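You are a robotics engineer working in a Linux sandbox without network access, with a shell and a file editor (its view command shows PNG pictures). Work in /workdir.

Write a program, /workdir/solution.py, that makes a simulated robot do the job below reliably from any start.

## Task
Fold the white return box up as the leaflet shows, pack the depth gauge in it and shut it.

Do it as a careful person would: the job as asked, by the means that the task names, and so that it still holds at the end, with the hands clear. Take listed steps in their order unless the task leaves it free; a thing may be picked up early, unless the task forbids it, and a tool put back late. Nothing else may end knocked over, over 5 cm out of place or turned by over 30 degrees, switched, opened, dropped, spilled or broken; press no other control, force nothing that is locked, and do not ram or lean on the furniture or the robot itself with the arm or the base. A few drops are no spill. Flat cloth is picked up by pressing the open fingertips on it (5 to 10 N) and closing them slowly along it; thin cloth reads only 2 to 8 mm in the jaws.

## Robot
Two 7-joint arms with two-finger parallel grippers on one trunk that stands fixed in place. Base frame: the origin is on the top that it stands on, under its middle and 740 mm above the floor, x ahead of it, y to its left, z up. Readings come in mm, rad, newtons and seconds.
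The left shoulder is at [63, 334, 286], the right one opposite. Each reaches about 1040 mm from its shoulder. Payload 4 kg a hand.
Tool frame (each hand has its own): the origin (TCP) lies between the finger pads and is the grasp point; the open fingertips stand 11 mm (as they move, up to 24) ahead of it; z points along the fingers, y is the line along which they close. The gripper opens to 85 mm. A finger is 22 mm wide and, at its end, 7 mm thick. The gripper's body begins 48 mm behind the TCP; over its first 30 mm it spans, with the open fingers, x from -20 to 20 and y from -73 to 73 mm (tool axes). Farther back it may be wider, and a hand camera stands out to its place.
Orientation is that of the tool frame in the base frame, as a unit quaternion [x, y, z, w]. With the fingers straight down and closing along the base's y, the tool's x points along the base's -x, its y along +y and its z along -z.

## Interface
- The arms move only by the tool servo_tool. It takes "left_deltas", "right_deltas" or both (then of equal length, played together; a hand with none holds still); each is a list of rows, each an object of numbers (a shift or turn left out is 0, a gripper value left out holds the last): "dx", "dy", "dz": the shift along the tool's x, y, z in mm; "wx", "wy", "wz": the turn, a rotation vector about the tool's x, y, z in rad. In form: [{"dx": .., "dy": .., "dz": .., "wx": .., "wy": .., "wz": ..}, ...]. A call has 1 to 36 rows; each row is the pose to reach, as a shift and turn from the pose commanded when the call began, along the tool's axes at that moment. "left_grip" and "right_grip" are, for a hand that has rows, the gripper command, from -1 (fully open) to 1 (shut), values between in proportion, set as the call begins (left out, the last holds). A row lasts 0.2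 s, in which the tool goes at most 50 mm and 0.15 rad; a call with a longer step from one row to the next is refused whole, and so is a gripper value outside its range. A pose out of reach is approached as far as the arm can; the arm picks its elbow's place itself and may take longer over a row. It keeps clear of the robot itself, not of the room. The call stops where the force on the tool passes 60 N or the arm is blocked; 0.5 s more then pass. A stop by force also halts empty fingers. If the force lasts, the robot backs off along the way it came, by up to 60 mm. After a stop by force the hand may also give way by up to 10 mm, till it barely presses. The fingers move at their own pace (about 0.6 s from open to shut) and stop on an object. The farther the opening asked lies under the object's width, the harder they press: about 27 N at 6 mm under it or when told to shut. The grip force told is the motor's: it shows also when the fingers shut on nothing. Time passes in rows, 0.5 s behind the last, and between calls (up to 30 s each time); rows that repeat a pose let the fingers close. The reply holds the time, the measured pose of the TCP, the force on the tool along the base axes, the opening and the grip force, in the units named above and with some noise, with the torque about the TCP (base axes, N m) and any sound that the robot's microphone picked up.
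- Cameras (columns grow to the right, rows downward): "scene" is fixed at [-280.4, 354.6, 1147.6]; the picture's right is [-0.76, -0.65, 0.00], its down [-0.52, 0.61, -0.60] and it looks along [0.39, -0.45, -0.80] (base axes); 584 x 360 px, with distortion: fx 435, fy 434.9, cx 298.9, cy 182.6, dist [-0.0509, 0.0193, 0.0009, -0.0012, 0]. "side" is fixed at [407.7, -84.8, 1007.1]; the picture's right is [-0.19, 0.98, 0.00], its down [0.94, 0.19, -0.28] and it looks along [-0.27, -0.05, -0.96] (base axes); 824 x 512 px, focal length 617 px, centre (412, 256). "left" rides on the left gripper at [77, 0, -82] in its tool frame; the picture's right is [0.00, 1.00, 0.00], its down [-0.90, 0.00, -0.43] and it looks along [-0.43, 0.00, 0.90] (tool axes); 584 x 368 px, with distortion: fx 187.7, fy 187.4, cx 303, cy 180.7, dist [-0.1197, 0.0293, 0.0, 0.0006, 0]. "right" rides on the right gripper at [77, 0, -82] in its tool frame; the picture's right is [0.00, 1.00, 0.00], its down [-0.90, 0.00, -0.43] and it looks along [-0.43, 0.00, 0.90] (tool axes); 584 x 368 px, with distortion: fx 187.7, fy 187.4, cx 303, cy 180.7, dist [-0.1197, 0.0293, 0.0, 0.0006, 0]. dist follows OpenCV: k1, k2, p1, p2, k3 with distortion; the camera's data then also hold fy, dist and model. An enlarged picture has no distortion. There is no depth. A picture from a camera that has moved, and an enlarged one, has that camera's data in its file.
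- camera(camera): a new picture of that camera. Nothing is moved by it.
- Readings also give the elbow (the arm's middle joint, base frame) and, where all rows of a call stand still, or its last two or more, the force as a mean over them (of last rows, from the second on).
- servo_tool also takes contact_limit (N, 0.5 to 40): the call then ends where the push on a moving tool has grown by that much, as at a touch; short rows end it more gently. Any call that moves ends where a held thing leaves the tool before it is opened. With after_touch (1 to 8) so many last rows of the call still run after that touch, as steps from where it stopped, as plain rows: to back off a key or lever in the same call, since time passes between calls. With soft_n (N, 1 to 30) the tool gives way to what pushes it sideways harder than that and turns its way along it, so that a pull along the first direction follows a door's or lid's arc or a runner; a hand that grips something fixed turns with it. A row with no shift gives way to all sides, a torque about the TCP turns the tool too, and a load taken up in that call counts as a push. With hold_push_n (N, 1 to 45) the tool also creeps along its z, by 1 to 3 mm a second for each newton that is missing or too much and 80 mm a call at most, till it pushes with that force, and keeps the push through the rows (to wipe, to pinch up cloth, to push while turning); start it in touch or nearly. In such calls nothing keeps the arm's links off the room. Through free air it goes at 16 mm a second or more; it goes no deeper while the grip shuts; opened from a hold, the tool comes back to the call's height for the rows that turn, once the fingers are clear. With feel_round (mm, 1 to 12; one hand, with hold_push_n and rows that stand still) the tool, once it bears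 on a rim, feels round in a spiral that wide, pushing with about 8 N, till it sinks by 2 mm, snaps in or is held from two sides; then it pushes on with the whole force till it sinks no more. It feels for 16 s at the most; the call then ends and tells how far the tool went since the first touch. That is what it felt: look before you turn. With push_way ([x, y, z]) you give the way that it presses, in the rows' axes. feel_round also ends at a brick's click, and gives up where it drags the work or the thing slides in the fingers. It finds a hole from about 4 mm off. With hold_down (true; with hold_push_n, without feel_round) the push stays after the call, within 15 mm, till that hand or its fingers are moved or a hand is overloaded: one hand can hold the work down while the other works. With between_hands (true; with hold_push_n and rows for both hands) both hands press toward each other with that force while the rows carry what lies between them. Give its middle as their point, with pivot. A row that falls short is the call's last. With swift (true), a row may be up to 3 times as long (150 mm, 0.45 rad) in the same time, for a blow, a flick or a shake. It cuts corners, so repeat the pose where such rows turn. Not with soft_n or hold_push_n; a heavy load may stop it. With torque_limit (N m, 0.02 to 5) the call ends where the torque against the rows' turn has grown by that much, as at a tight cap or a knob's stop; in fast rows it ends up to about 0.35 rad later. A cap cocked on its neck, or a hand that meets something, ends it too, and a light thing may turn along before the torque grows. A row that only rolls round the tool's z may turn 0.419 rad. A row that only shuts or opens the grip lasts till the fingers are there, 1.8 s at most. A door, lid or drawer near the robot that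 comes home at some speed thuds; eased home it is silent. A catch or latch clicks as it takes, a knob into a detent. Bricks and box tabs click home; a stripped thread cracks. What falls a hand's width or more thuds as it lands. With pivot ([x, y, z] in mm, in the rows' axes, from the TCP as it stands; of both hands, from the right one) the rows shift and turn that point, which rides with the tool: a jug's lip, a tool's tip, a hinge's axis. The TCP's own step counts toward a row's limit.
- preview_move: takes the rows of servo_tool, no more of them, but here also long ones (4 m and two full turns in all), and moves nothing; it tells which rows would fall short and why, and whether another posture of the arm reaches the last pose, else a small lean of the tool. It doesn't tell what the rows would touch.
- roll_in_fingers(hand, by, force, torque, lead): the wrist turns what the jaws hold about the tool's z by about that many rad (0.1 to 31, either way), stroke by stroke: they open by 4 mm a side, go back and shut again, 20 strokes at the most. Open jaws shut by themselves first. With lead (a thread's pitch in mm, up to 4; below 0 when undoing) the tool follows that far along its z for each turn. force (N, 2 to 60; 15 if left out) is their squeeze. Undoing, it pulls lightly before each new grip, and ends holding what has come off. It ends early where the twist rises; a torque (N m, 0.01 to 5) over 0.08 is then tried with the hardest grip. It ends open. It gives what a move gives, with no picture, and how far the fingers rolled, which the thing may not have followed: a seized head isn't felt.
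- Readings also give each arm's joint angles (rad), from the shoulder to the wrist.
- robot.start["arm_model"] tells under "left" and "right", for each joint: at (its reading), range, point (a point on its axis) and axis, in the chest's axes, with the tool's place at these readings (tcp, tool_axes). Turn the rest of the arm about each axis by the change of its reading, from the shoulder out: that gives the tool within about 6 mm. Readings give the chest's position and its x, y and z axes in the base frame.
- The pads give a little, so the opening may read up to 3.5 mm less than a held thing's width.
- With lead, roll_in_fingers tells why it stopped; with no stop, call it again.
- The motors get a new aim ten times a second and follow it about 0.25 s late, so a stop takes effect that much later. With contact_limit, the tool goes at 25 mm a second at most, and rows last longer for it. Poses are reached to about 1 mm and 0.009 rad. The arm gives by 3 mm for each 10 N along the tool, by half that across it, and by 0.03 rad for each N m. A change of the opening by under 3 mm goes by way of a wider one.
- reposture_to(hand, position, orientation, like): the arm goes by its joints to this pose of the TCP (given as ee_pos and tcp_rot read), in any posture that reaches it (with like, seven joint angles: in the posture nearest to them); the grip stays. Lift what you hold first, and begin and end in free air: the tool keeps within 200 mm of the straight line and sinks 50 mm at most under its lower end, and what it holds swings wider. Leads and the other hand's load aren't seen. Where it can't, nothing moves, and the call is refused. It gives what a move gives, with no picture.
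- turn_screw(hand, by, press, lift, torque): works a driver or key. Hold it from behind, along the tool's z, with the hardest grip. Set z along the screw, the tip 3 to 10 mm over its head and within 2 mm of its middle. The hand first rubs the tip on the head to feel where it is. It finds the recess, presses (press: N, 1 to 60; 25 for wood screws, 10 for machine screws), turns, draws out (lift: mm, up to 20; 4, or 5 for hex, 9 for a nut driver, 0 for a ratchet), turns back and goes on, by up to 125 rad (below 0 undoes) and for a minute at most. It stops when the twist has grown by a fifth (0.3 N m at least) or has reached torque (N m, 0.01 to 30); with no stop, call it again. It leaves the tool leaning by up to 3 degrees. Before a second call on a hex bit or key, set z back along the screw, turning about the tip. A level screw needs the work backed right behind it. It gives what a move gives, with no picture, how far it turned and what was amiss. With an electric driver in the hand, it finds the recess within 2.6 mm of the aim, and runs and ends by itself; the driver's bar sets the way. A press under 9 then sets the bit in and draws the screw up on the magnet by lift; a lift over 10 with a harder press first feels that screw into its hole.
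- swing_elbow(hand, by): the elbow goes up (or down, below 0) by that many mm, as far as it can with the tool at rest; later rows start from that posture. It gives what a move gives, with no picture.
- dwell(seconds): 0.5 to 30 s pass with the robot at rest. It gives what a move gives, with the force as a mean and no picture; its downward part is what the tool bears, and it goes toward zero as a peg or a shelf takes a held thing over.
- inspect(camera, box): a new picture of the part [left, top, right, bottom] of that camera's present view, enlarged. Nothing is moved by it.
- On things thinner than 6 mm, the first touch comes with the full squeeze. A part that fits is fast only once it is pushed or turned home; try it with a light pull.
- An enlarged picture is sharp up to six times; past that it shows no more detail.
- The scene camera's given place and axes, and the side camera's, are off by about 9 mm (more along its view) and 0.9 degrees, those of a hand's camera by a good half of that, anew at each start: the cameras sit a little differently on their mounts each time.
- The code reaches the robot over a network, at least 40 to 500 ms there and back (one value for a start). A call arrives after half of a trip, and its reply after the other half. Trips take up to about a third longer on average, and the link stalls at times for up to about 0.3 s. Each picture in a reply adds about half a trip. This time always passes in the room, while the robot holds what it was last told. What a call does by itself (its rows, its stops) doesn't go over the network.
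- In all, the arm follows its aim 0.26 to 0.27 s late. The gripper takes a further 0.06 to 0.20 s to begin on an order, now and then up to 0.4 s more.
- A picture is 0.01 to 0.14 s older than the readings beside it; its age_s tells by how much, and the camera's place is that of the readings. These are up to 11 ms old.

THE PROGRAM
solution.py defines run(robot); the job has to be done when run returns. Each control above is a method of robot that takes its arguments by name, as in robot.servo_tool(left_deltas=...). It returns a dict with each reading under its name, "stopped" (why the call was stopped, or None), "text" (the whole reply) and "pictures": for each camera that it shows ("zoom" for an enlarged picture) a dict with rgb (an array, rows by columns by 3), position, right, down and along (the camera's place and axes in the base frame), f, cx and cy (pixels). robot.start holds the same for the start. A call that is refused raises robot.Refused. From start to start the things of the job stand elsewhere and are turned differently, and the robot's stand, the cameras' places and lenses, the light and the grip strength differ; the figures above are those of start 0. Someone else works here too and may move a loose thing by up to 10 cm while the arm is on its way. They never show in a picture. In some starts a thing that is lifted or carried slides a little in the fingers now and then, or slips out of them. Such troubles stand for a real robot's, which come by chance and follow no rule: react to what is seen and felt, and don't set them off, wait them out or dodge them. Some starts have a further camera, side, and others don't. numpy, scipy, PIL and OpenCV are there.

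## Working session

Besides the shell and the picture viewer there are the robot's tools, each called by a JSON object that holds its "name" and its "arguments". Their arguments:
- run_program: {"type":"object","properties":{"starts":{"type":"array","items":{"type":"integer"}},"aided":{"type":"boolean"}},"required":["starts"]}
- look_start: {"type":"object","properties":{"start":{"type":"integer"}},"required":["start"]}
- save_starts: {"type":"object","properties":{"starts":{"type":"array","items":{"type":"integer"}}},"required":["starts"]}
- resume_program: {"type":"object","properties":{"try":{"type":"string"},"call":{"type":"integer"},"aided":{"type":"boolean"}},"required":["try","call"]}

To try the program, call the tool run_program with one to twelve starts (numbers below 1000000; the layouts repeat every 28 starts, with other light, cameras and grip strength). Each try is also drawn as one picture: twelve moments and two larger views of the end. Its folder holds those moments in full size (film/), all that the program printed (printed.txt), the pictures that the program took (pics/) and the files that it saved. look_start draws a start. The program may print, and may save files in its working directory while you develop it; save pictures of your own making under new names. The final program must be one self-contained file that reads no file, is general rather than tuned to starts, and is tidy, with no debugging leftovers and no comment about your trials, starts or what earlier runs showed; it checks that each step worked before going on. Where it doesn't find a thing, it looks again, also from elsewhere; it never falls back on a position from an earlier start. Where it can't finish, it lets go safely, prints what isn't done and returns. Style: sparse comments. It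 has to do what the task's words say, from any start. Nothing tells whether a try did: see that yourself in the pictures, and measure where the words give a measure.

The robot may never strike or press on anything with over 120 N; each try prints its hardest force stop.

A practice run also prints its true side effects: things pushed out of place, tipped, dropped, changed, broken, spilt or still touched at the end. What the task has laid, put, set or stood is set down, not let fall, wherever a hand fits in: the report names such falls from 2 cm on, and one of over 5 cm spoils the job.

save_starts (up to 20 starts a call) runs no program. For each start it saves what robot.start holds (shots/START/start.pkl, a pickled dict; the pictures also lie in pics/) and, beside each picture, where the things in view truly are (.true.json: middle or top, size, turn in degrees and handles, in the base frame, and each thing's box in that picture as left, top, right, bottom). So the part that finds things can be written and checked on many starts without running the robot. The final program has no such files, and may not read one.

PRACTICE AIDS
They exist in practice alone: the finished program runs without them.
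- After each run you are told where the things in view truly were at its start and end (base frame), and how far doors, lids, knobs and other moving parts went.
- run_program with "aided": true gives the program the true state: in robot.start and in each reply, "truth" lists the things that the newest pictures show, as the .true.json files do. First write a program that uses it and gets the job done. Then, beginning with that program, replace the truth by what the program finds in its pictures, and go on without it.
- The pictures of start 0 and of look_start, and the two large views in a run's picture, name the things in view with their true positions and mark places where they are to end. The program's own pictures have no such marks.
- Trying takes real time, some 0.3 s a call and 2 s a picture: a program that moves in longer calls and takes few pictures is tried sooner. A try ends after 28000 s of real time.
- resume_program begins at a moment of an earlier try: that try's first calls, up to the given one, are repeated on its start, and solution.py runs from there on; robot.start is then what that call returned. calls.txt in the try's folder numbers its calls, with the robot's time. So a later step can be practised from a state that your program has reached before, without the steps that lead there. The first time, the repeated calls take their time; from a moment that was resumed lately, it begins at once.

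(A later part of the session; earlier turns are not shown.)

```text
12 DEPTH GAUGE t1198 341,343,10 l0 r30
   REACH ['right hand out of reach, approached as far as the arm can: row 1 (row 1: the arm would meet the other arm; short by 12.0 mm and 0.0 rad)']
depth gauge: a pose was out of reach
  L63  [-0.   7.3  0.8] 
12 DEPTH GAUGE t1219 341,346,11 l0 r30
  L64n  [-1.2  8.2  0.2] fro 73/89 
  gauge 46,152,60 -> 341,342,-170
  L65  [-1.5  8.6  0.4] fro 73/89 
  > 344,335,110 off 4,-5,-0
   elbow l 45 -> 45 0.0s
  L68  [ 7.   1.6 -0.1] 
  L69  [ 4.8  2.7 -0.7] 
  > 331,326,119 off 11,6,-1
   elbow l 46 -> 46 1.3s
  L70  [ 5.2  3.  -0.8] 
  L71  [ 3.7  2.  -0.1] 
  > 324,321,120 off 
13 WINGS t1378 324,321,120 r2 r9
   elbow l 81 -> 51 1.7s
  L74   lw 85/56 lid 23/22 bac 48/49 rw 85/65 
  L75   lw 85/56 rw 85/65 
  L76   lw 85/56 rw 85/65 
  > 320,319,121 off 
13 WINGS t1505 320,319,121 r2 r2
  L77   lw 85/56 rw 85/65 
  L78n   lw 85/56 rw 85/65 
  L79  [ 1.8 -0.1  0.2] lw 85/83 lid 52/50 bac 87/88 rw 85/84 
14 FLAP AND LID t1575 332,321,123 r4 r25
  L82   lid 91/90 bac 92/90 fla 88/91 
The box is folded, packed and shut.
real 2850 cpu 295 elbows 19 [71.8 33.   1.9]

start 17: the program ran to its end; ended at 1491 s after 538 calls; force stops 0; side effects: return gauge on the floor; picture: runs/074_start17/film.png
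truly, at the start (base frame, mm): white return box middle [173.0, -65.0, 2.0], turned 143.0 degrees; depth gauge middle [131.0, 129.0, 10.0], turned 55.0 degrees; white return box inside top [172.0, -66.0, 3.0], turned 143.0 degrees; white return box left front ear middle [303.0, -60.0, 2.0], turned to -0.0 degrees (shut 90.0, open 0.0); white return box left side middle [254.0, -126.0, 2.0], turned to 0.0 degrees (shut 90.0, open 0.0); white return box left back ear middle [205.0, -190.0, 2.0], turned to 0.0 degrees (shut 90.0, open 0.0); white return box front wall middle [222.0, 0.0, 2.0], turned to -0.0 degrees (shut 90.0, open 0.0); white return box wall top middle [236.0, 18.0, 2.0], turned to -0.0 degrees (shut 90.0, open 0.0); white return box inner wall middle [250.0, 36.0, 2.0], turned to 0.0 degrees (shut 90.0, open 0.0); white return box left lid wing middle [149.0, -247.0, 2.0], turned to 0.0 degrees (shut 90.0, open 0.0); white return box back wall middle [124.0, -130.0, 2.0], turned to -0.0 degrees (shut 90.0, open 0.0)
truly, at the end (base frame, mm): white return box middle [594.0, -17.0, -675.0], turned 128.0 degrees; depth gauge middle [721.0, 26.0, -730.0], turned -14.0 degrees; white return box inside top [596.0, -16.0, -675.0], turned 128.0 degrees; leaflet middle [-201.0, -38.0, 133.0], turned 90.0 degrees
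truly, parts that move: white return box left front ear turns from 90 (shut) to 0 (open) degrees: -0 at the start, -73.7 to 148.9 on the way, 89.5 at the end; white return box left side turns from 90 (shut) to 0 (open) degrees: 0 at the start, 0 to 159.3 on the way, 88.6 at the end; white return box left back ear turns from 90 (shut) to 0 (open) degrees: 0 at the start, -73.7 to 149 on the way, 89 at the end; white return box front wall turns from 90 (shut) to 0 (open) degrees: -0 at the start, -0.1 to 90.7 on the way, 89.2 at the end; white return box wall top turns from 90 (shut) to 0 (open) degrees: -0 at the start, -0 to 140.4 on the way, 86.1 at the end; white return box inner wall turns from 90 (shut) to 0 (open) degrees: 0 at the start, -1.5 to 107.1 on the way, 92.8 at the end; white return box left lid wing turns from 90 (shut) to 0 (open) degrees: 0 at the start, 0 to 109.9 on the way, 86.4 at the end; white return box back wall turns from 90 (shut) to 0 (open) degrees: -0 at the start, -0.3 to 90.7 on the way, 85.2 at the end
 L16   lfe 82/82 lbe 82/82 
3 RIGHT EARS t433 261,102,200 r4 r19
  L19   rfe 81/83 rbe 81/83 
  > 262,-121,180 off 
4 TOP t547 262,-121,180 l1 r28
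  L23n FAILED [-1.5 -0.2 -0.3] 
  L24  [-1.9 -1.   0.2] top 13/14 
4 TOP t600 260,-123,180 l1 r30
  L26n FAILED  
  L27  [-3.  -2.1  0.3] top 76/76 
5 FRONT WALL t656 259,-125,180 l1 r29
  L28  [-3.2 -2.2  0.4] 
  L29n FAILED [-3.2 -2.2  0.4] 
  L30  [-2.7 -1.6 -0.2] fro 41/44 top 74/71 
6 INNER WALL t710 258,-126,-179 l1 r24
   stop row 6 (left hand): the held thing left the tool -0,-0,0 -1,-2,4 do act
   heard click, click
  L33   fro 89/89 top 82/80 inn 96/99 
   elbow l 79 -> 73 1.4s
  > 236,82,-169 off 
7 LEFT WING t850 236,82,-169 r3 r20
  L38   lw 73/59 
8 RIGHT WING t912 236,82,-169 l2 r28
  L39   lw 73/59 
  L40n   lw 73/59 
  L41   lw 73/59 rw 12/11 
8 RIGHT WING t960 239,82,-170 l2 r28
  L42   lw 73/59 
  L43n   lw 73/59 
  L44   lw 73/59 rw 73/58 
9 FLAP t1009 240,82,-170 r5 r25
  L45   lw 73/59 rw 73/58 
  L46n   lw 73/59 rw 73/58 
  L47  [ 0.6 -1.7 -0.3] lw 73/59 rw 73/58 fla 70/70 
  L48   lw 73/59 rw 73/58 
  L49   lw 73/58 rw 73/58 
  > 239,160,-50 off 
10 LID OFF THE TABLE t1112 239,160,-50 l3 r19
   elbow l 87 -> 58 1.6s
  L50   lw 73/58 rw 73/58 
  L51n   lw 73/58 rw 73/58 
  L52   lw 73/58 bac 24/24 rw 73/58 
11 BACK WALL t1153 239,159,-51 l1 r17
  L53   lw 73/58 rw 73/58 
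  L54n FAILED  lw 73/58 rw 73/58 
  L55   lw 73/58 bac 46/46 lid 14/14 rw 73/58 
12 DEPTH GAUGE t1203 239,159,-51 r0 r19
  L56n   lw 73/58 rw 73/58 
   stop row 13 (right hand): the force on the tool changed by as much as was asked; the -0,-0,-0 -0,0,1 carry_gauge set_down
  gauge 247,-500,270 -> 236,157,309
  L57  [-2.7 -0.7 -0.4] lw 73/58 rw 73/58 
  L58  [-3.  -1.7 -0.2] lw 73/58 rw 73/58 
  L59   lw 73/58 rw 73/58 
  > 239,59,69 off 
  L60  [-2.   0.1 -1.2] lw 73/58 rw 73/58 
  L61  [-2.  -0.3 -0.3] lw 73/58 rw 73/58 
  > 275,23,89 off 
13 WINGS t1335 275,23,89 l1 r16
  L62   lw 73/58 rw 73/58 
  L63n   lw 73/58 rw 73/58 
   heard thud, thud
  L64  [ 177.5 -134.5  -38. ] lw 75/86 bac 77/85 lid 25/24 rw 85/58 tilt 150
   elbow r 71 -> 71 1.2s
  L65 FAILED [ 177.5 -134.5  -38. ] rw 85/58 tilt 150
  L66 FAILED [ 177.5 -134.5  -38. ] rw 85/58 tilt 150
  L67 FAILED [ 177.5 -134.5  -38. ] rw 85/58 tilt 150
  L68 FAILED [ 177.5 -134.5  -38. ] rw 85/58 tilt 150
  L69 FAILED [ 177.5 -134.5  -38. ] rw 85/58 tilt 150
Stopped: the box was lost from sight. Not done: wings, flap and lid.
real 2495 cpu 282 elbows 12 [91.2 41.2  1.9]

start 19: the program ran to its end; ended at 1117 s after 521 calls; force stops 0; side effects: none; picture: runs/074_start19/film.png
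truly, at the start (base frame, mm): white return box middle [159.0, -108.0, 2.0], turned 52.0 degrees; depth gauge middle [152.0, 104.0, 10.0], turned -115.0 degrees; white return box inside top [158.0, -107.0, 3.0], turned 52.0 degrees; white return box inner wall middle [259.0, -186.0, 2.0], turned to 0.0 degrees (shut 90.0, open 0.0); white return box wall top middle [241.0, -172.0, 2.0], turned to -0.0 degrees (shut 90.0, open 0.0); white return box front wall middle [223.0, -158.0, 2.0], turned to -0.0 degrees (shut 90.0, open 0.0); white return box right front ear middle [286.0, -79.0, 2.0], turned to -0.0 degrees (shut 90.0, open 0.0); white return box left front ear middle [161.0, -238.0, 2.0], turned to -0.0 degrees (shut 90.0, open 0.0); white return box right side middle [221.0, -28.0, 2.0], turned to 0.0 degrees (shut 90.0, open 0.0); white return box right back ear middle [158.0, 21.0, 2.0], turned to 0.0 degrees (shut 90.0, open 0.0); white return box left side middle [96.0, -187.0, 2.0], turned to 0.0 degrees (shut 90.0, open 0.0)
truly, at the end (base frame, mm): white return box middle [289.0, -32.0, 2.0], turned -4.0 degrees; depth gauge middle [285.0, -32.0, 13.0], turned 175.0 degrees; white return box inside top [289.0, -31.0, 3.0], turned -4.0 degrees; white return box lid middle [289.0, -28.0, 39.0], turned to 90.5 degrees (shut 90.0, open 0.0); white return box wall top middle [284.0, -91.0, 41.0], turned to 84.2 degrees (shut 90.0, open 0.0); white return box lid flap middle [285.0, -84.0, 23.0], turned to 89.9 degrees (shut 90.0, open 0.0); white return box back wall middle [294.0, 29.0, 21.0], turned to 90.6 degrees (shut 90.0, open 0.0); white return box inner wall middle [285.0, -87.0, 22.0], turned to 94.7 degrees (shut 90.0, open 0.0);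 white return box front wall middle [284.0, -94.0, 21.0], turned to 89.2 degrees (shut 90.0, open 0.0); white return box right lid wing middle [367.0, -36.0, 25.0], turned to 86.9 degrees (shut 90.0, open 0.0); white return box left lid wing middle [212.0, -24.0, 25.0], turned to 86.9 degrees (shut 90.0, open 0.0); white return box right back ear middle [353.0, 21.0, 21.0], turned to 90.0 degrees (shut 90.0, open 0.0); white return box left back ear middle [234.0, 30.0, 21.0], turned to 90.0 degrees (shut 90.0, open 0.0); white return box right side middle [371.0, -39.0, 21.0], turned to 89.0 degrees (shut 90.0, open 0.0); white return box left side middle [207.0, -26.0, 21.0], turned to 89.0 degrees (shut 90.0, open 0.0); white return box right front ear middle [342.0, -95.0, 21.0], turned to 89.5 degrees (shut 90.0, open 0.0)
truly, parts that move: white return box inner wall turns from 90 (shut) to 0 (open) degrees: 0 at the start, -1.5 to 111 on the way, 94.7 at the end; white return box wall top turns from 90 (shut) to 0 (open) degrees: -0 at the start, -0 to 137.6 on the way, 84.2 at the end; white return box front wall turns from 90 (shut) to 0 (open) degrees: -0 at the start, -0.1 to 90.7 on the way, 89.2 at the end; white return box right front ear turns from 90 (shut) to 0 (open) degrees: -0 at the start, -36.4 to 147.2 on the way, 89.5 at the end; white return box left front ear turns from 90 (shut) to 0 (open) degrees: -0 at the start, -37.7 to 148.9 on the way, 89.5 at the end; white return box right side turns from 90 (shut) to 0 (open) degrees: 0 at the start, 0 to 149.1 on the way, 89 at the end; white return box right back ear turns from 90 (shut) to 0 (open) degrees: 0 at the start, -36.4 to 150.5 on the way, 90 at the end; white return box left side turns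 from 90 (shut) to 0 (open) degrees: 0 at the start, 0 to 149.4 on the way, 89 at the end
squeeze False
  gauge 128,100,240 -> 300,-450,90
   stop row 3 (left hand): the held thing left the tool -0,1,1 0,0,-0 slide rise
  > 287,-33,39 off -33,-33,39
   stop row 3 (left hand): the held thing left the tool 0,-2,2 0,-0,0 slide rise
  > 310,-9,15 off -10,-9,15
   elbow l 61 -> 47 1.2s
   elbow r 95 -> 52 1.5s
0 LEFT SIDE t192 310,-9,15 l2 r19
  L8   ls 7/9 
0 LEFT SIDE t251 314,-9,15 l2 r15
  L11   ls 80/79 
1 RIGHT SIDE t296 316,-9,14 l0 r14
  L14   rs 78/80 
2 LEFT EARS t366 315,-9,15 r4 r13
  L17   lfe 81/81 lbe 78/80 
3 RIGHT EARS t408 314,-10,14 l0 r16
  L20   rfe 82/80 rbe 82/82 
4 TOP t450 314,-10,15 r3 r14
  L23   top 7/10 
4 TOP t500 314,-9,15 r3 r15
  L26   top 77/74 
5 FRONT WALL t550 313,-7,14 r5 r15
  L28n FAILED  
  L29   top 67/65 fro 41/43 
6 INNER WALL t596 312,-5,14 r8 r15
   stop row 9 (right hand): the held thing left the tool -0,1,4 1,0,0 do act
   heard click, click
  L32  [4.9 1.7 0.8] inn 96/98 top 82/81 fro 90/89 
7 RIGHT WING t656 318,-3,16 l0 r11
  L35   rw 55/59 
8 LEFT WING t714 311,-6,14 r3 r18
  L38   lw 58/58 
  > 300,40,-10 off 
9 FLAP t789 300,40,-10 l1 r30
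  L43   fla 70/69 
10 LID OFF THE TABLE t831 299,39,-11 l3 r29
  L46   bac 23/24 
11 BACK WALL t869 298,39,-11 l1 r30
  L49   lid 15/14 bac 44/45 
12 DEPTH GAUGE t913 299,40,-11 l0 r30
  gauge 303,-438,90 -> 298,36,169
13 WINGS t956 300,40,-11 l0 r19
  L54  [-0.3 -1.6  0.4] rw 85/63 lid 23/23 bac 48/49 lw 55/56 
13 WINGS t1008 294,-22,-8 l0 r5
  L55   rw 85/63 
  L56n   rw 85/63 
  L57   rw 85/84 lid 52/51 bac 90/89 lw 85/84 
14 FLAP AND LID t1072 288,-30,-4 l1 r30
  L60  [ 3.  -0.9 -0.4] lid 91/90 bac 92/91 fla 88/90 
The box is folded, packed and shut.
real 2076 cpu 222 elbows 7 [88.  40.7  1.5]
```

```bash
cd /workdir && ls && wc -l src/*.py && cat src/e_steps.py
```

```text
__pycache__
an1.py
cam.py
dev
dv.py
e1.py
e10.py
e11.py
e12.py
e13.py
e14.py
e2.py
e3.py
e4.py
e5.py
e6.py
e7.py
e8.py
e9.py
ed.py
ev.py
fit_hh.py
fit_hh2.py
hh.pkl
lay.py
mb.py
mk.sh
mkres.py
mock.py
mont.py
mv.py
pics
pics.py
runs
shots
solution.py
src
src_bak0
src_bak1
src_bak2
src_bak3
src_bak4
start0
t1.py
t2.py
t3.py
t4.py
t5.py
t6.py
v
x_base.py
x_err.py
x_probe.py
x_roll.py
x_top.py
  270 src/a_base.py
  100 src/b_card.py
  301 src/c_eyes.py
  249 src/d_plan.py
  380 src/e_steps.py
  376 src/f_job.py
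  102 src/z_debug.py
 1778 total


# ---------------------------------------------------------------- the steps

class Step:
    """leaves: {hinge: (usual, least)}, the angles at which the step leaves the hinges that it bends."""
    force = 32
    opening = 0
    sequel = None  # a step that has to follow without the box being moved
    movable = True

    def __init__(self, name, leaves, stances, borne=()):
        self.name, self.leaves = name, leaves
        self.usual = {hinge: usual for hinge, (usual, _) in leaves.items()}
        self.choices = list(itertools.product(HANDS, stances))
        self.borne = vec(*[(x, y, 0) for x, y in ((0, 0), *borne)])
        self.before = self.after = {}

    def adapt(self, job):
        pass

    def done(self, job):
        return all(job.angle(hinge) >= least for hinge, (_, least) in self.leaves.items())


def holds(point, heading, lean, sways=(0, 15, -15)):
    """Poses that press on the point, leaning away toward heading and swaying to its left."""
    c, s = cs(heading)
    return [[finger(point, heading, (lean * c - k * s, lean * s + k * c))] for k in sways]


class Fold(Step):
    """A closed finger prises a panel up by its free edge and bends it past upright, as card springs back."""

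    def __init__(self, name, leaves, hinge, heading, length, bend, holders, borne=(), gap=6, lift=28):
        self.panel, self.hinge, self.heading = next(iter(leaves)), vec(*hinge), heading
        self.length, self.bend, self.start, self.lift = length, bend, length + gap, lift
        work = [self.pose(self.start, 0), self.bent(bend)]
        super().__init__(name, leaves, [Stance(work, hold) for hold in holders], borne)

    def pose(self, out, z):
        return finger((*(self.hinge + vec(*cs(self.heading)) * (out + 11)), z), self.heading)

    def bent(self, angle):
        (c, s), L, lap = cs(angle), self.length, 0.19 * self.length
        if angle <= 90:
            return self.pose(L * c - 5 * min(1, 2 - angle / 45), 0.5 + L * s - lap)
        return self.pose((L - lap) * c + 1.5 * s - 1.5, 0.5 + (L - lap) * s - 1.5 * c)

    def prise(self, job, h):
        """Push against the edge and rise, so that friction takes the edge along."""
        L = self.length
        push = lambda: job.push(h)[:2] @ cs(self.heading)
        for preload in (16, 19, 22):
            out = L - 5
            job.go(h, [self.pose(self.start, -.3), self.pose(out, -.3)], step=3, hold=2)
            for _ in range(3):
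                if push() < preload - 2:
                    out -= (preload - push()) * 0.5
                    job.go(h, [self.pose(out, -.3)], step=3, hold=2)
            job.go(h, [self.pose(out - L * (1 - cs(t)[0]), L * cs(t)[1]) for t in range(0, self.lift + 1, 4)], hold=3)
            lifted = push() > 4
            job.go(h, [self.pose(self.start, L * cs(self.lift)[1] - 3), self.pose(self.start, .5)], step=8)
            if lifted:
                return
        raise Setback('the edge did not come up')

    def act(self, job, h, way):
        job.lower(h, self.pose(self.start, 6))
        if job.angle(self.panel) < 15:
            self.prise(job, h)
        arc = [self.bent(t) for t in np.linspace(11, self.bend, self.bend // 7)]
        job.go(h, [self.pose(self.start, .5), self.pose(self.length + 1, .5)] + arc, step=5, hold=6)
        job.go(h, arc[:5:-2] + [self.pose(self.start, self.length / 2)], step=10)


class CreaseTop(Fold):
    """Of the two close creases the nearer one gives, if the finger rises a little ahead of the edge."""

    def __init__(self, holders):
        super().__init__('crease of the top', {'top': (74, 48)}, (0, -TOP_Y), -90, INNER_END - TOP_Y, 148, holders,
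                         [(-40, -100), (40, -100)], lift=32)

    def bent(self, angle):
        return raised(super().bent(angle), np.interp(angle, (15, 40, 70, 100), (0, 9, 9, 0)))


class Ears(Step):
    """A finger sweeps both ears of one side round, well past square."""

    def __init__(self, sx):
        self.sx, self.ears = sx, {sy: f'{SIDES[sx]} {end} ear' for sy, end in ((-1, 'front'), (1, 'back'))}
        work = [self.pose(sy, turn, z) for turn, z in ((-50, 7), (40, 7), (140, 7), (55, 60)) for sy in self.ears]
        super().__init__(f'{SIDES[sx]} ears', {ear: (82, 75) for ear in self.ears.values()},
                         [Stance(work, hold) for hold in holds((-45 * sx, 0, CARD), 90 + 90 * sx, 26)])

    def pose(self, sy, turn, z=7, off=14.3):
        c, s = cs(turn)
        return finger((self.sx * (82 - 32 * s + off * c), sy * (EAR_Y + 32 * c + off * s), z), 90 - 90 * self.sx)

    def act(self, job, h, way):
        for sy, ear in self.ears.items():
            if job.angle(ear) < self.leaves[ear][1]:
                job.lower(h, self.pose(sy, -50, off=17))
                job.go(h, [self.pose(sy, t) for t in np.linspace(-40, 152, 14)], hold=8)
                job.go(h, [self.pose(sy, t) for t in np.linspace(137, 55, 6)] + [self.pose(sy, 55, 60)])


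class RollIn(Step):
    """The outer finger stands the front wall up; the inner one rolls the top over and pinches the tabs home."""
    opening = 85

    def __init__(self, holders):
        super().__init__('inner wall', {'front': (89, 80), 'top': (82, 0), 'inner': (96, 0)}, [
            Stance([self.pose(way, -100, 25, 85, 30), self.pose(way, -63, 36, 60, 42), self.low(way, 11, 18)], hold, way)
            for way in (0, 180) for hold in holders])
        self.shut = False

    def pose(self, heading, y, z, opening, lean):
        c, s = cs(lean)
        return tip_at((0, y + c * opening / 2, z + s * opening / 2), tool(heading, (0, -lean)), (0, 0, finger_reach(opening)))

    def low(self, heading, z, opening):
        """Leaning inward, a pinch lifts the tabs over the floor instead of wedging them into it."""
        return self.pose(heading, -63 - 0.14 * (41 - z), z, opening, -8)

    def act(self, job, h, way):
        pose = lambda *where: self.pose(way, *where)
        job.lower(h, pose(-100, 22, 85, 30))
        job.go(h, [pose(-85, 26, 85, 30), pose(-65, 35, 85, 30), pose(-65, 35, 85, 44)], step=6, hold=2)
        for opening in (70, 56, 44, 34):
            job.go(h, [pose(-65, 35, opening, 44)], opening, hold=1)
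        job.go(h, [pose(-65, 35, 34, 15), pose(-65, 34, 34, 0), self.low(way, 31, 34)], step=3, turn=.06, hold=2)
        job.go(h, [self.low(way, 10, 31)], 31, step=3, hold=2)
        job.arms.heard = ''
        for x in (0, -35, 35):
            along = lambda p: (p[0] + vec(x, 0, 0), p[1])
            if x:
                job.go(h, [along(pose(-74, 14, 60, -4))], step=10, hold=1)
                job.go(h, [along(self.low(way, 10, 31))], 31, hold=3)
            job.go(h, [along(self.low(way, 11, 18))], 0, hold=6)
            job.go(h, [along(pose(-63, 12, 12, 6))], turn=.04, hold=3)
            job.go(h, [along(pose(-64, 7, 11, -3))], step=2, turn=.04, hold=3)
            self.shut = job.arms.gap(h) < 15
            job.go(h, [along(pose(-74, 14, 60, -4))], 60, hold=3)
            if job.arms.heard.count('click') != 1:
                break
        job.go(h, [pose(-74, 50, 60, 0), pose(-100, 80, 60, 10)], step=12)

    def done(self, job):
        """Only the locked tabs keep the front wall upright, and with it the sides and their ears."""
        locked = self.shut and super().done(job)
        if locked:
            job.folds.update(self.usual, **{f'{side} {part}': 89 for side in HANDS for part in ('side', 'front ear')})
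        return locked


def lid_point(x, along, inside, back, lid):
    """A point that rides on the lid: so far along it from its hinge, and so far to its inner side."""
    (c, s), (cb, sb) = cs(back + lid), cs(back)
    return vec(x, HALF_Y + BACK * cb + along * c - inside * s, CARD / 2 + BACK * sb + along * s + inside * c)


def behind_lid(x, angle, opening=0, gap=0):
    """The fingers behind the lid's far edge, where that stands at the angle above the back wall's hinge."""
    (c, s), far = cs(angle), FLAP_Y - HALF_Y + CARD / 2
    return tip_at((x, HALF_Y + far * c + gap, far * s - 23.5), tool(90), (-11, 0, finger_reach(opening)))


def lid_rise(job):
    edge = lid_point(0, FLAP_Y - LID_Y, 0, job.angle('back'), job.angle('lid'))
    return bearing(edge[1:] - (HALF_Y, 0))


class LiftLid(Step):
    """The lid is lifted by a wing, which bends the back wall's hinge."""
    force = 25
    opening = 40

    def __init__(self):
        super().__init__('lid off the table', {'back': (23, 13), 'lid': (0, -90)}, [
            Stance([self.pose(sx, 0), self.pose(sx, 60)], hold, sx) for sx in SIDES for hold in holds((0, -15, CARD), -90, 24, (-15 * sx, 0))],
            [(0, 130)])

    def pose(self, sx, angle):
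        c, s = cs(angle)
        return finger((sx * 78, HALF_Y + 88.5 * c - 10.5 * s, 1.5 + 88.5 * s + 10.5 * c), 90, (0, 35 - angle))

    def act(self, job, h, sx):
        job.lower(h, self.pose(sx, 0))
        job.go(h, [self.pose(sx, 0)], 0, hold=3)
        job.go(h, [self.pose(sx, t) for t in range(5, 61, 5)], hold=8)
        job.go(h, [self.pose(sx, t) for t in range(55, 29, -5)], hold=1)
        job.go(h, [self.pose(sx, 30)], 40, hold=2)


class RaiseBack(Step):
    """A finger pushes the lid from behind till the back wall stands and the lid tips forward."""
    force = 13

    def __init__(self):
        work = [behind_lid(0, 25, gap=15), behind_lid(0, 60), self.pose(35)]
        super().__init__('back wall', {'back': (46, 36), 'lid': (14, -10)},
                         [Stance(work, hold) for hold in holds((0, -66, 41), -90, 33, (0, 20, -20))])

    def pose(self, lid):
        return tip_at(lid_point(0, 84, -1.5, 90, lid), tool(90), (-11, 0, 24))

    def act(self, job, h, way):
        rise = lid_rise(job)
        job.lower(h, behind_lid(0, rise, gap=15))
        job.go(h, [behind_lid(0, t) for t in np.linspace(rise, 90, 16)], step=10)
        job.go(h, [self.pose(t) for t in (10, 20, 30, 35)], step=6, hold=6)
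        job.go(h, [self.pose(10), behind_lid(0, 80), behind_lid(0, 65), behind_lid(0, 50, gap=10)], step=12)


class Pack(Step):
    """The gauge is carried low to the box, over the wall, and set down on its floor."""
    force = 0

    def __init__(self):
        super().__init__('depth gauge', {}, [Stance([gauge_pose((0, -5, way), GRASP_Z, 0)], []) for way in (0, 180)])
        self.either = self.choices

    def adapt(self, job):
        takers = job.planner.takers(job.gauge, job.rim())
        self.choices = [choice for choice in self.either if choice[0] in takers]

    def act(self, job, h, way):
        job.carry_gauge([vec(*place_points(job.place, vec((0, -5, 0)))[0, :2], job.place[2] + turn) for turn in (0, 180)], boxed=True)

    def done(self, job):
        if not job.spot_gauge(job.views, 180):
            job.seek_gauge()
        x, y, _ = box_pose(job.place, (job.gauge, np.eye(3)))[0]
        job.packed = abs(x) < 45 and abs(y) < 35
        return job.packed


class TuckWings(Step):
    """One hand holds the lid half shut; then both hands press the wings in and lower it between the walls."""
    force = 13
    opening = 85
    squeeze = False

    def __init__(self):
        stances = [Stance([behind_lid(61 * sx, 55, 85, 10), self.block(sx, 35, 27, 104), self.block(sx, 58, 27, 75), self.block(sx, 68, -3, 88)],
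                          [finger((-55 * sx, -58, 47), 90 + 90 * sx, (-25 * sx, -12)), self.prod(sx, 35, 108), self.prod(sx, 58, 75),
                           self.prod(sx, 58, 115)], sx)
                   for sx in SIDES]
        super().__init__('wings', {'back': (86, 72), 'lid': (54, 38), 'left wing': (85, 0), 'right wing': (85, 0)}, stances)

    def block(self, sx, lid, depth, x, span=85):
        """Open fingers, one on the lid's back and one that deep beside its edge at x."""
        low = lid_point(sx * x, 80, depth - 1.5, 88, lid)
        high = lid_point(sx * (x - np.sqrt(span ** 2 - depth ** 2)), 80, -1.5, 88, lid)
        y = unit(low - high) * sx
        z = unit(y * y[2] - vec(0, 0, 1))
        return tip_at((low + high) / 2, np.stack([np.cross(y, z), y, z], 1), (-11, 0, finger_reach(span)))

    def prod(self, sx, lid, x):
        """Shut fingers beside the other wing."""
        return tip_at(lid_point(-sx * x, 80, 20, 88, lid), tool(90 + 90 * sx, (-20 * sx, 0)), (-11, 0, 24))

    def act(self, job, h, sx):
        g, rise, span = OTHER[h], lid_rise(job), 85

        def both(*rows):
            job.go_both({h: [self.block(sx, lid, 27, a, span) for lid, a, _ in rows], g: [self.prod(sx, lid, b) for lid, _, b in rows]},
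                        step=3, hold=2, grip={h: span})

        job.lower(h, behind_lid(61 * sx, rise - 3, 85, 10))
        job.go(h, [behind_lid(61 * sx, t, 85) for t in np.linspace(rise, 90, 8)], step=10)
        job.go(h, [self.block(sx, 25, 0, 104), self.block(sx, 35, 0, 104)], step=6, hold=2)
        job.go(h, [self.block(sx, 35, 27, 104)], step=5, hold=1)
        p, R = job.local(g)
        job.go(g, [(p + (0, 0, 12), R)], step=4)
        job.go(g, [(p + (-55 * sx, 0, 18), R), self.prod(sx, 35, 108)], step=12, hold=1)
        if self.squeeze:
            for x in (97, 90, 83, 75):
                span = float(np.hypot(x - 23.4, 27))
                both((35, x, x))
        else:
            both((35, 98, 90), (35, 81, 75), (35, 75, 75))
        for lids in ((41, 47), (53, 58)):
            both(*[(lid, 75, 75) for lid in lids])
            if job.push(h)[2] + job.push(g)[2] > 14:
                raise Setback('a wing stands on the wall')
        both((58, 88, 88))
        job.go(g, [self.prod(sx, 58, 100), raised(self.prod(sx, 58, 115), 10)], step=8)
        job.go(h, [self.block(sx, lid, -3, 88, span) for lid in (58, 64, 68)], step=4, hold=2)
        job.go(h, [self.block(sx, 50, -8, 88, span)], step=4, hold=1)

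    def done(self, job):
        """A wing left outside the wall would stand at its crease's own angle."""
        seen = lambda wing, angle: job.eyes.support(job.views, job.place, {**job.folds, wing: angle}, [wing])
        tucked = super().done(job) and all(seen(f'{side} wing', 60) < seen(f'{side} wing', 85) + 3 for side in HANDS)
        if tucked:
            job.folds.update({f'{side} {part}': 86 for side in HANDS for part in ('wing', 'back ear')})
        return tucked


class TuckFlap(Step):
    """One finger bends the flap in and stands on the front wall to guide it; the other presses the lid home."""
    force = 0

    def __init__(self):
        stances = []
        for sway in (0, 15, -15):
            R = tool(-90, (sway, -20))
            stances.append(Stance([self.on_lid(87, tilt) for tilt in (40, 12, -4)],
                                  [self.on_flap(R, 87, 23, 70, 14), self.guide(R, -47, 46), self.guide(R, -85, 70)], R))
        super().__init__('flap and lid', {'back': (90, 83), 'lid': (91, 78), 'flap': (88, 0)}, stances)
        self.presses = 0

    def on_lid(self, back, tilt):
        return tip_at(lid_point(0, 58, -1.5, back, 180 - back - tilt), tool(90, (0, 30)), (11, 0, 24))

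    def guide(self, R, y, z):
        return tip_at((0, y, z), R, (-11, 0, 24))

    def on_flap(self, R, back, tilt, bend, gap=0):
        """The finger's corner on the flap's outer face, and above the wall, with the lid at that tilt from level."""
        hinge, (c, s) = lid_point(0, FLAP_Y - LID_Y, 0, back, 180 - back - tilt), cs(bend - tilt)
        return self.guide(R, *(hinge + min(23, (hinge[2] - 51) / s) * vec(0, -c, -s) + (1.5 + gap) * vec(0, -s, c))[1:])

    def tilt(self, job):
        return 180 - job.angle('back') - job.angle('lid')

    def tuck(self, job, h, R):
        g, back, bend, tilt = OTHER[h], job.angle('back'), min(job.angle('flap'), 70), min(self.tilt(job), 23)
        job.go(h, [self.on_lid(back, t) for t in (tilt + 7, tilt)], step=4, hold=2)
        job.lower(g, self.on_flap(R, back, tilt, bend, 14))
        job.folds['lid'] = 180 - back - tilt
        job.glance()
        job.go(g, [self.on_flap(R, job.angle('back'), tilt, b) for b in np.linspace(bend, 95, 4)] + [self.guide(R, -47, 53)], step=3, hold=2)
        job.go(g, [self.guide(R, -47, 43)], step=3, hold=2)
        job.go(h, [self.on_lid(88, t) for t in np.linspace(tilt, 9.5, 4)], step=2, hold=3)
        job.go(g, [self.guide(R, -47, 50), self.guide(R, -62, 53), self.guide(R, -85, 70)], step=6, hold=2)

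    def act(self, job, h, R):
        job.lower(h, self.on_lid(job.angle('back'), self.tilt(job) + 10))
        if self.tilt(job) > 9:
            self.tuck(job, h, R)
        job.go(h, [self.on_lid(89, 7)], step=2, hold=2)
        if job.push(h)[2] > 9:
            raise Setback('the flap stands on the wall')
        job.go(h, [self.on_lid(91, 0)], step=2, hold=3)
        job.go(h, [self.on_lid(91, -5)], step=2, hold=10)
        job.go(h, [self.on_lid(91, 10)], step=3)
        self.presses += 1

    def done(self, job):
        return super().done(job) and self.tilt(job) < (-90, 4, 9)[min(self.presses, 2)]


def chain(steps, folds):
    for step in steps:
        step.before = folds
        step.after = folds = {**folds, **step.usual}


def leaflet():
    """The steps in their order; the top, wings and flap are creased while they still lie flat."""
    front_holds = holds((0, 42, CARD), 90, 24)
    steps = [Fold(f'{side} side', {f'{side} side': (81, 60), f'{side} front ear': (-25, -90), f'{side} back ear': (-25, -90)},
                  (sx * HALF_X, 0), 90 - 90 * sx, WALL, 166, holds((-45 * sx, 0, CARD), 90 + 90 * sx, 24)) for sx, side in SIDES.items()]
    steps += [Ears(-1), Ears(1),
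              CreaseTop(front_holds),
              Fold('front wall', {'front': (44, 34), 'top': (66, 0)}, (0, -HALF_Y), -90, WALL + 1.5, 85, front_holds, gap=24),
              RollIn(holds((0, 42, CARD), 90, 28))]
    steps += [Fold(f'crease of the {side} wing', {f'{side} wing': (61, 48)}, (sx * WING_X, 150), 90 - 90 * sx, WING, 118,
                   holds((-42 * sx, 150, CARD), 90 + 90 * sx, 20), [(-60, 190), (60, 190), (-60, 110), (60, 110)])
              for sx, side in SIDES.items()]
    steps += [Fold('crease of the flap', {'flap': (68, 56)}, (0, FLAP_Y), 90, 31, 130, holds((0, 128, CARD), -90, 30),
                   [(-40, 205), (40, 205)]),
              LiftLid(), RaiseBack(), Pack(), TuckWings(), TuckFlap()]
    steps[-2].sequel, steps[-1].movable = steps[-1], False
    chain(steps, {})
    return steps
```

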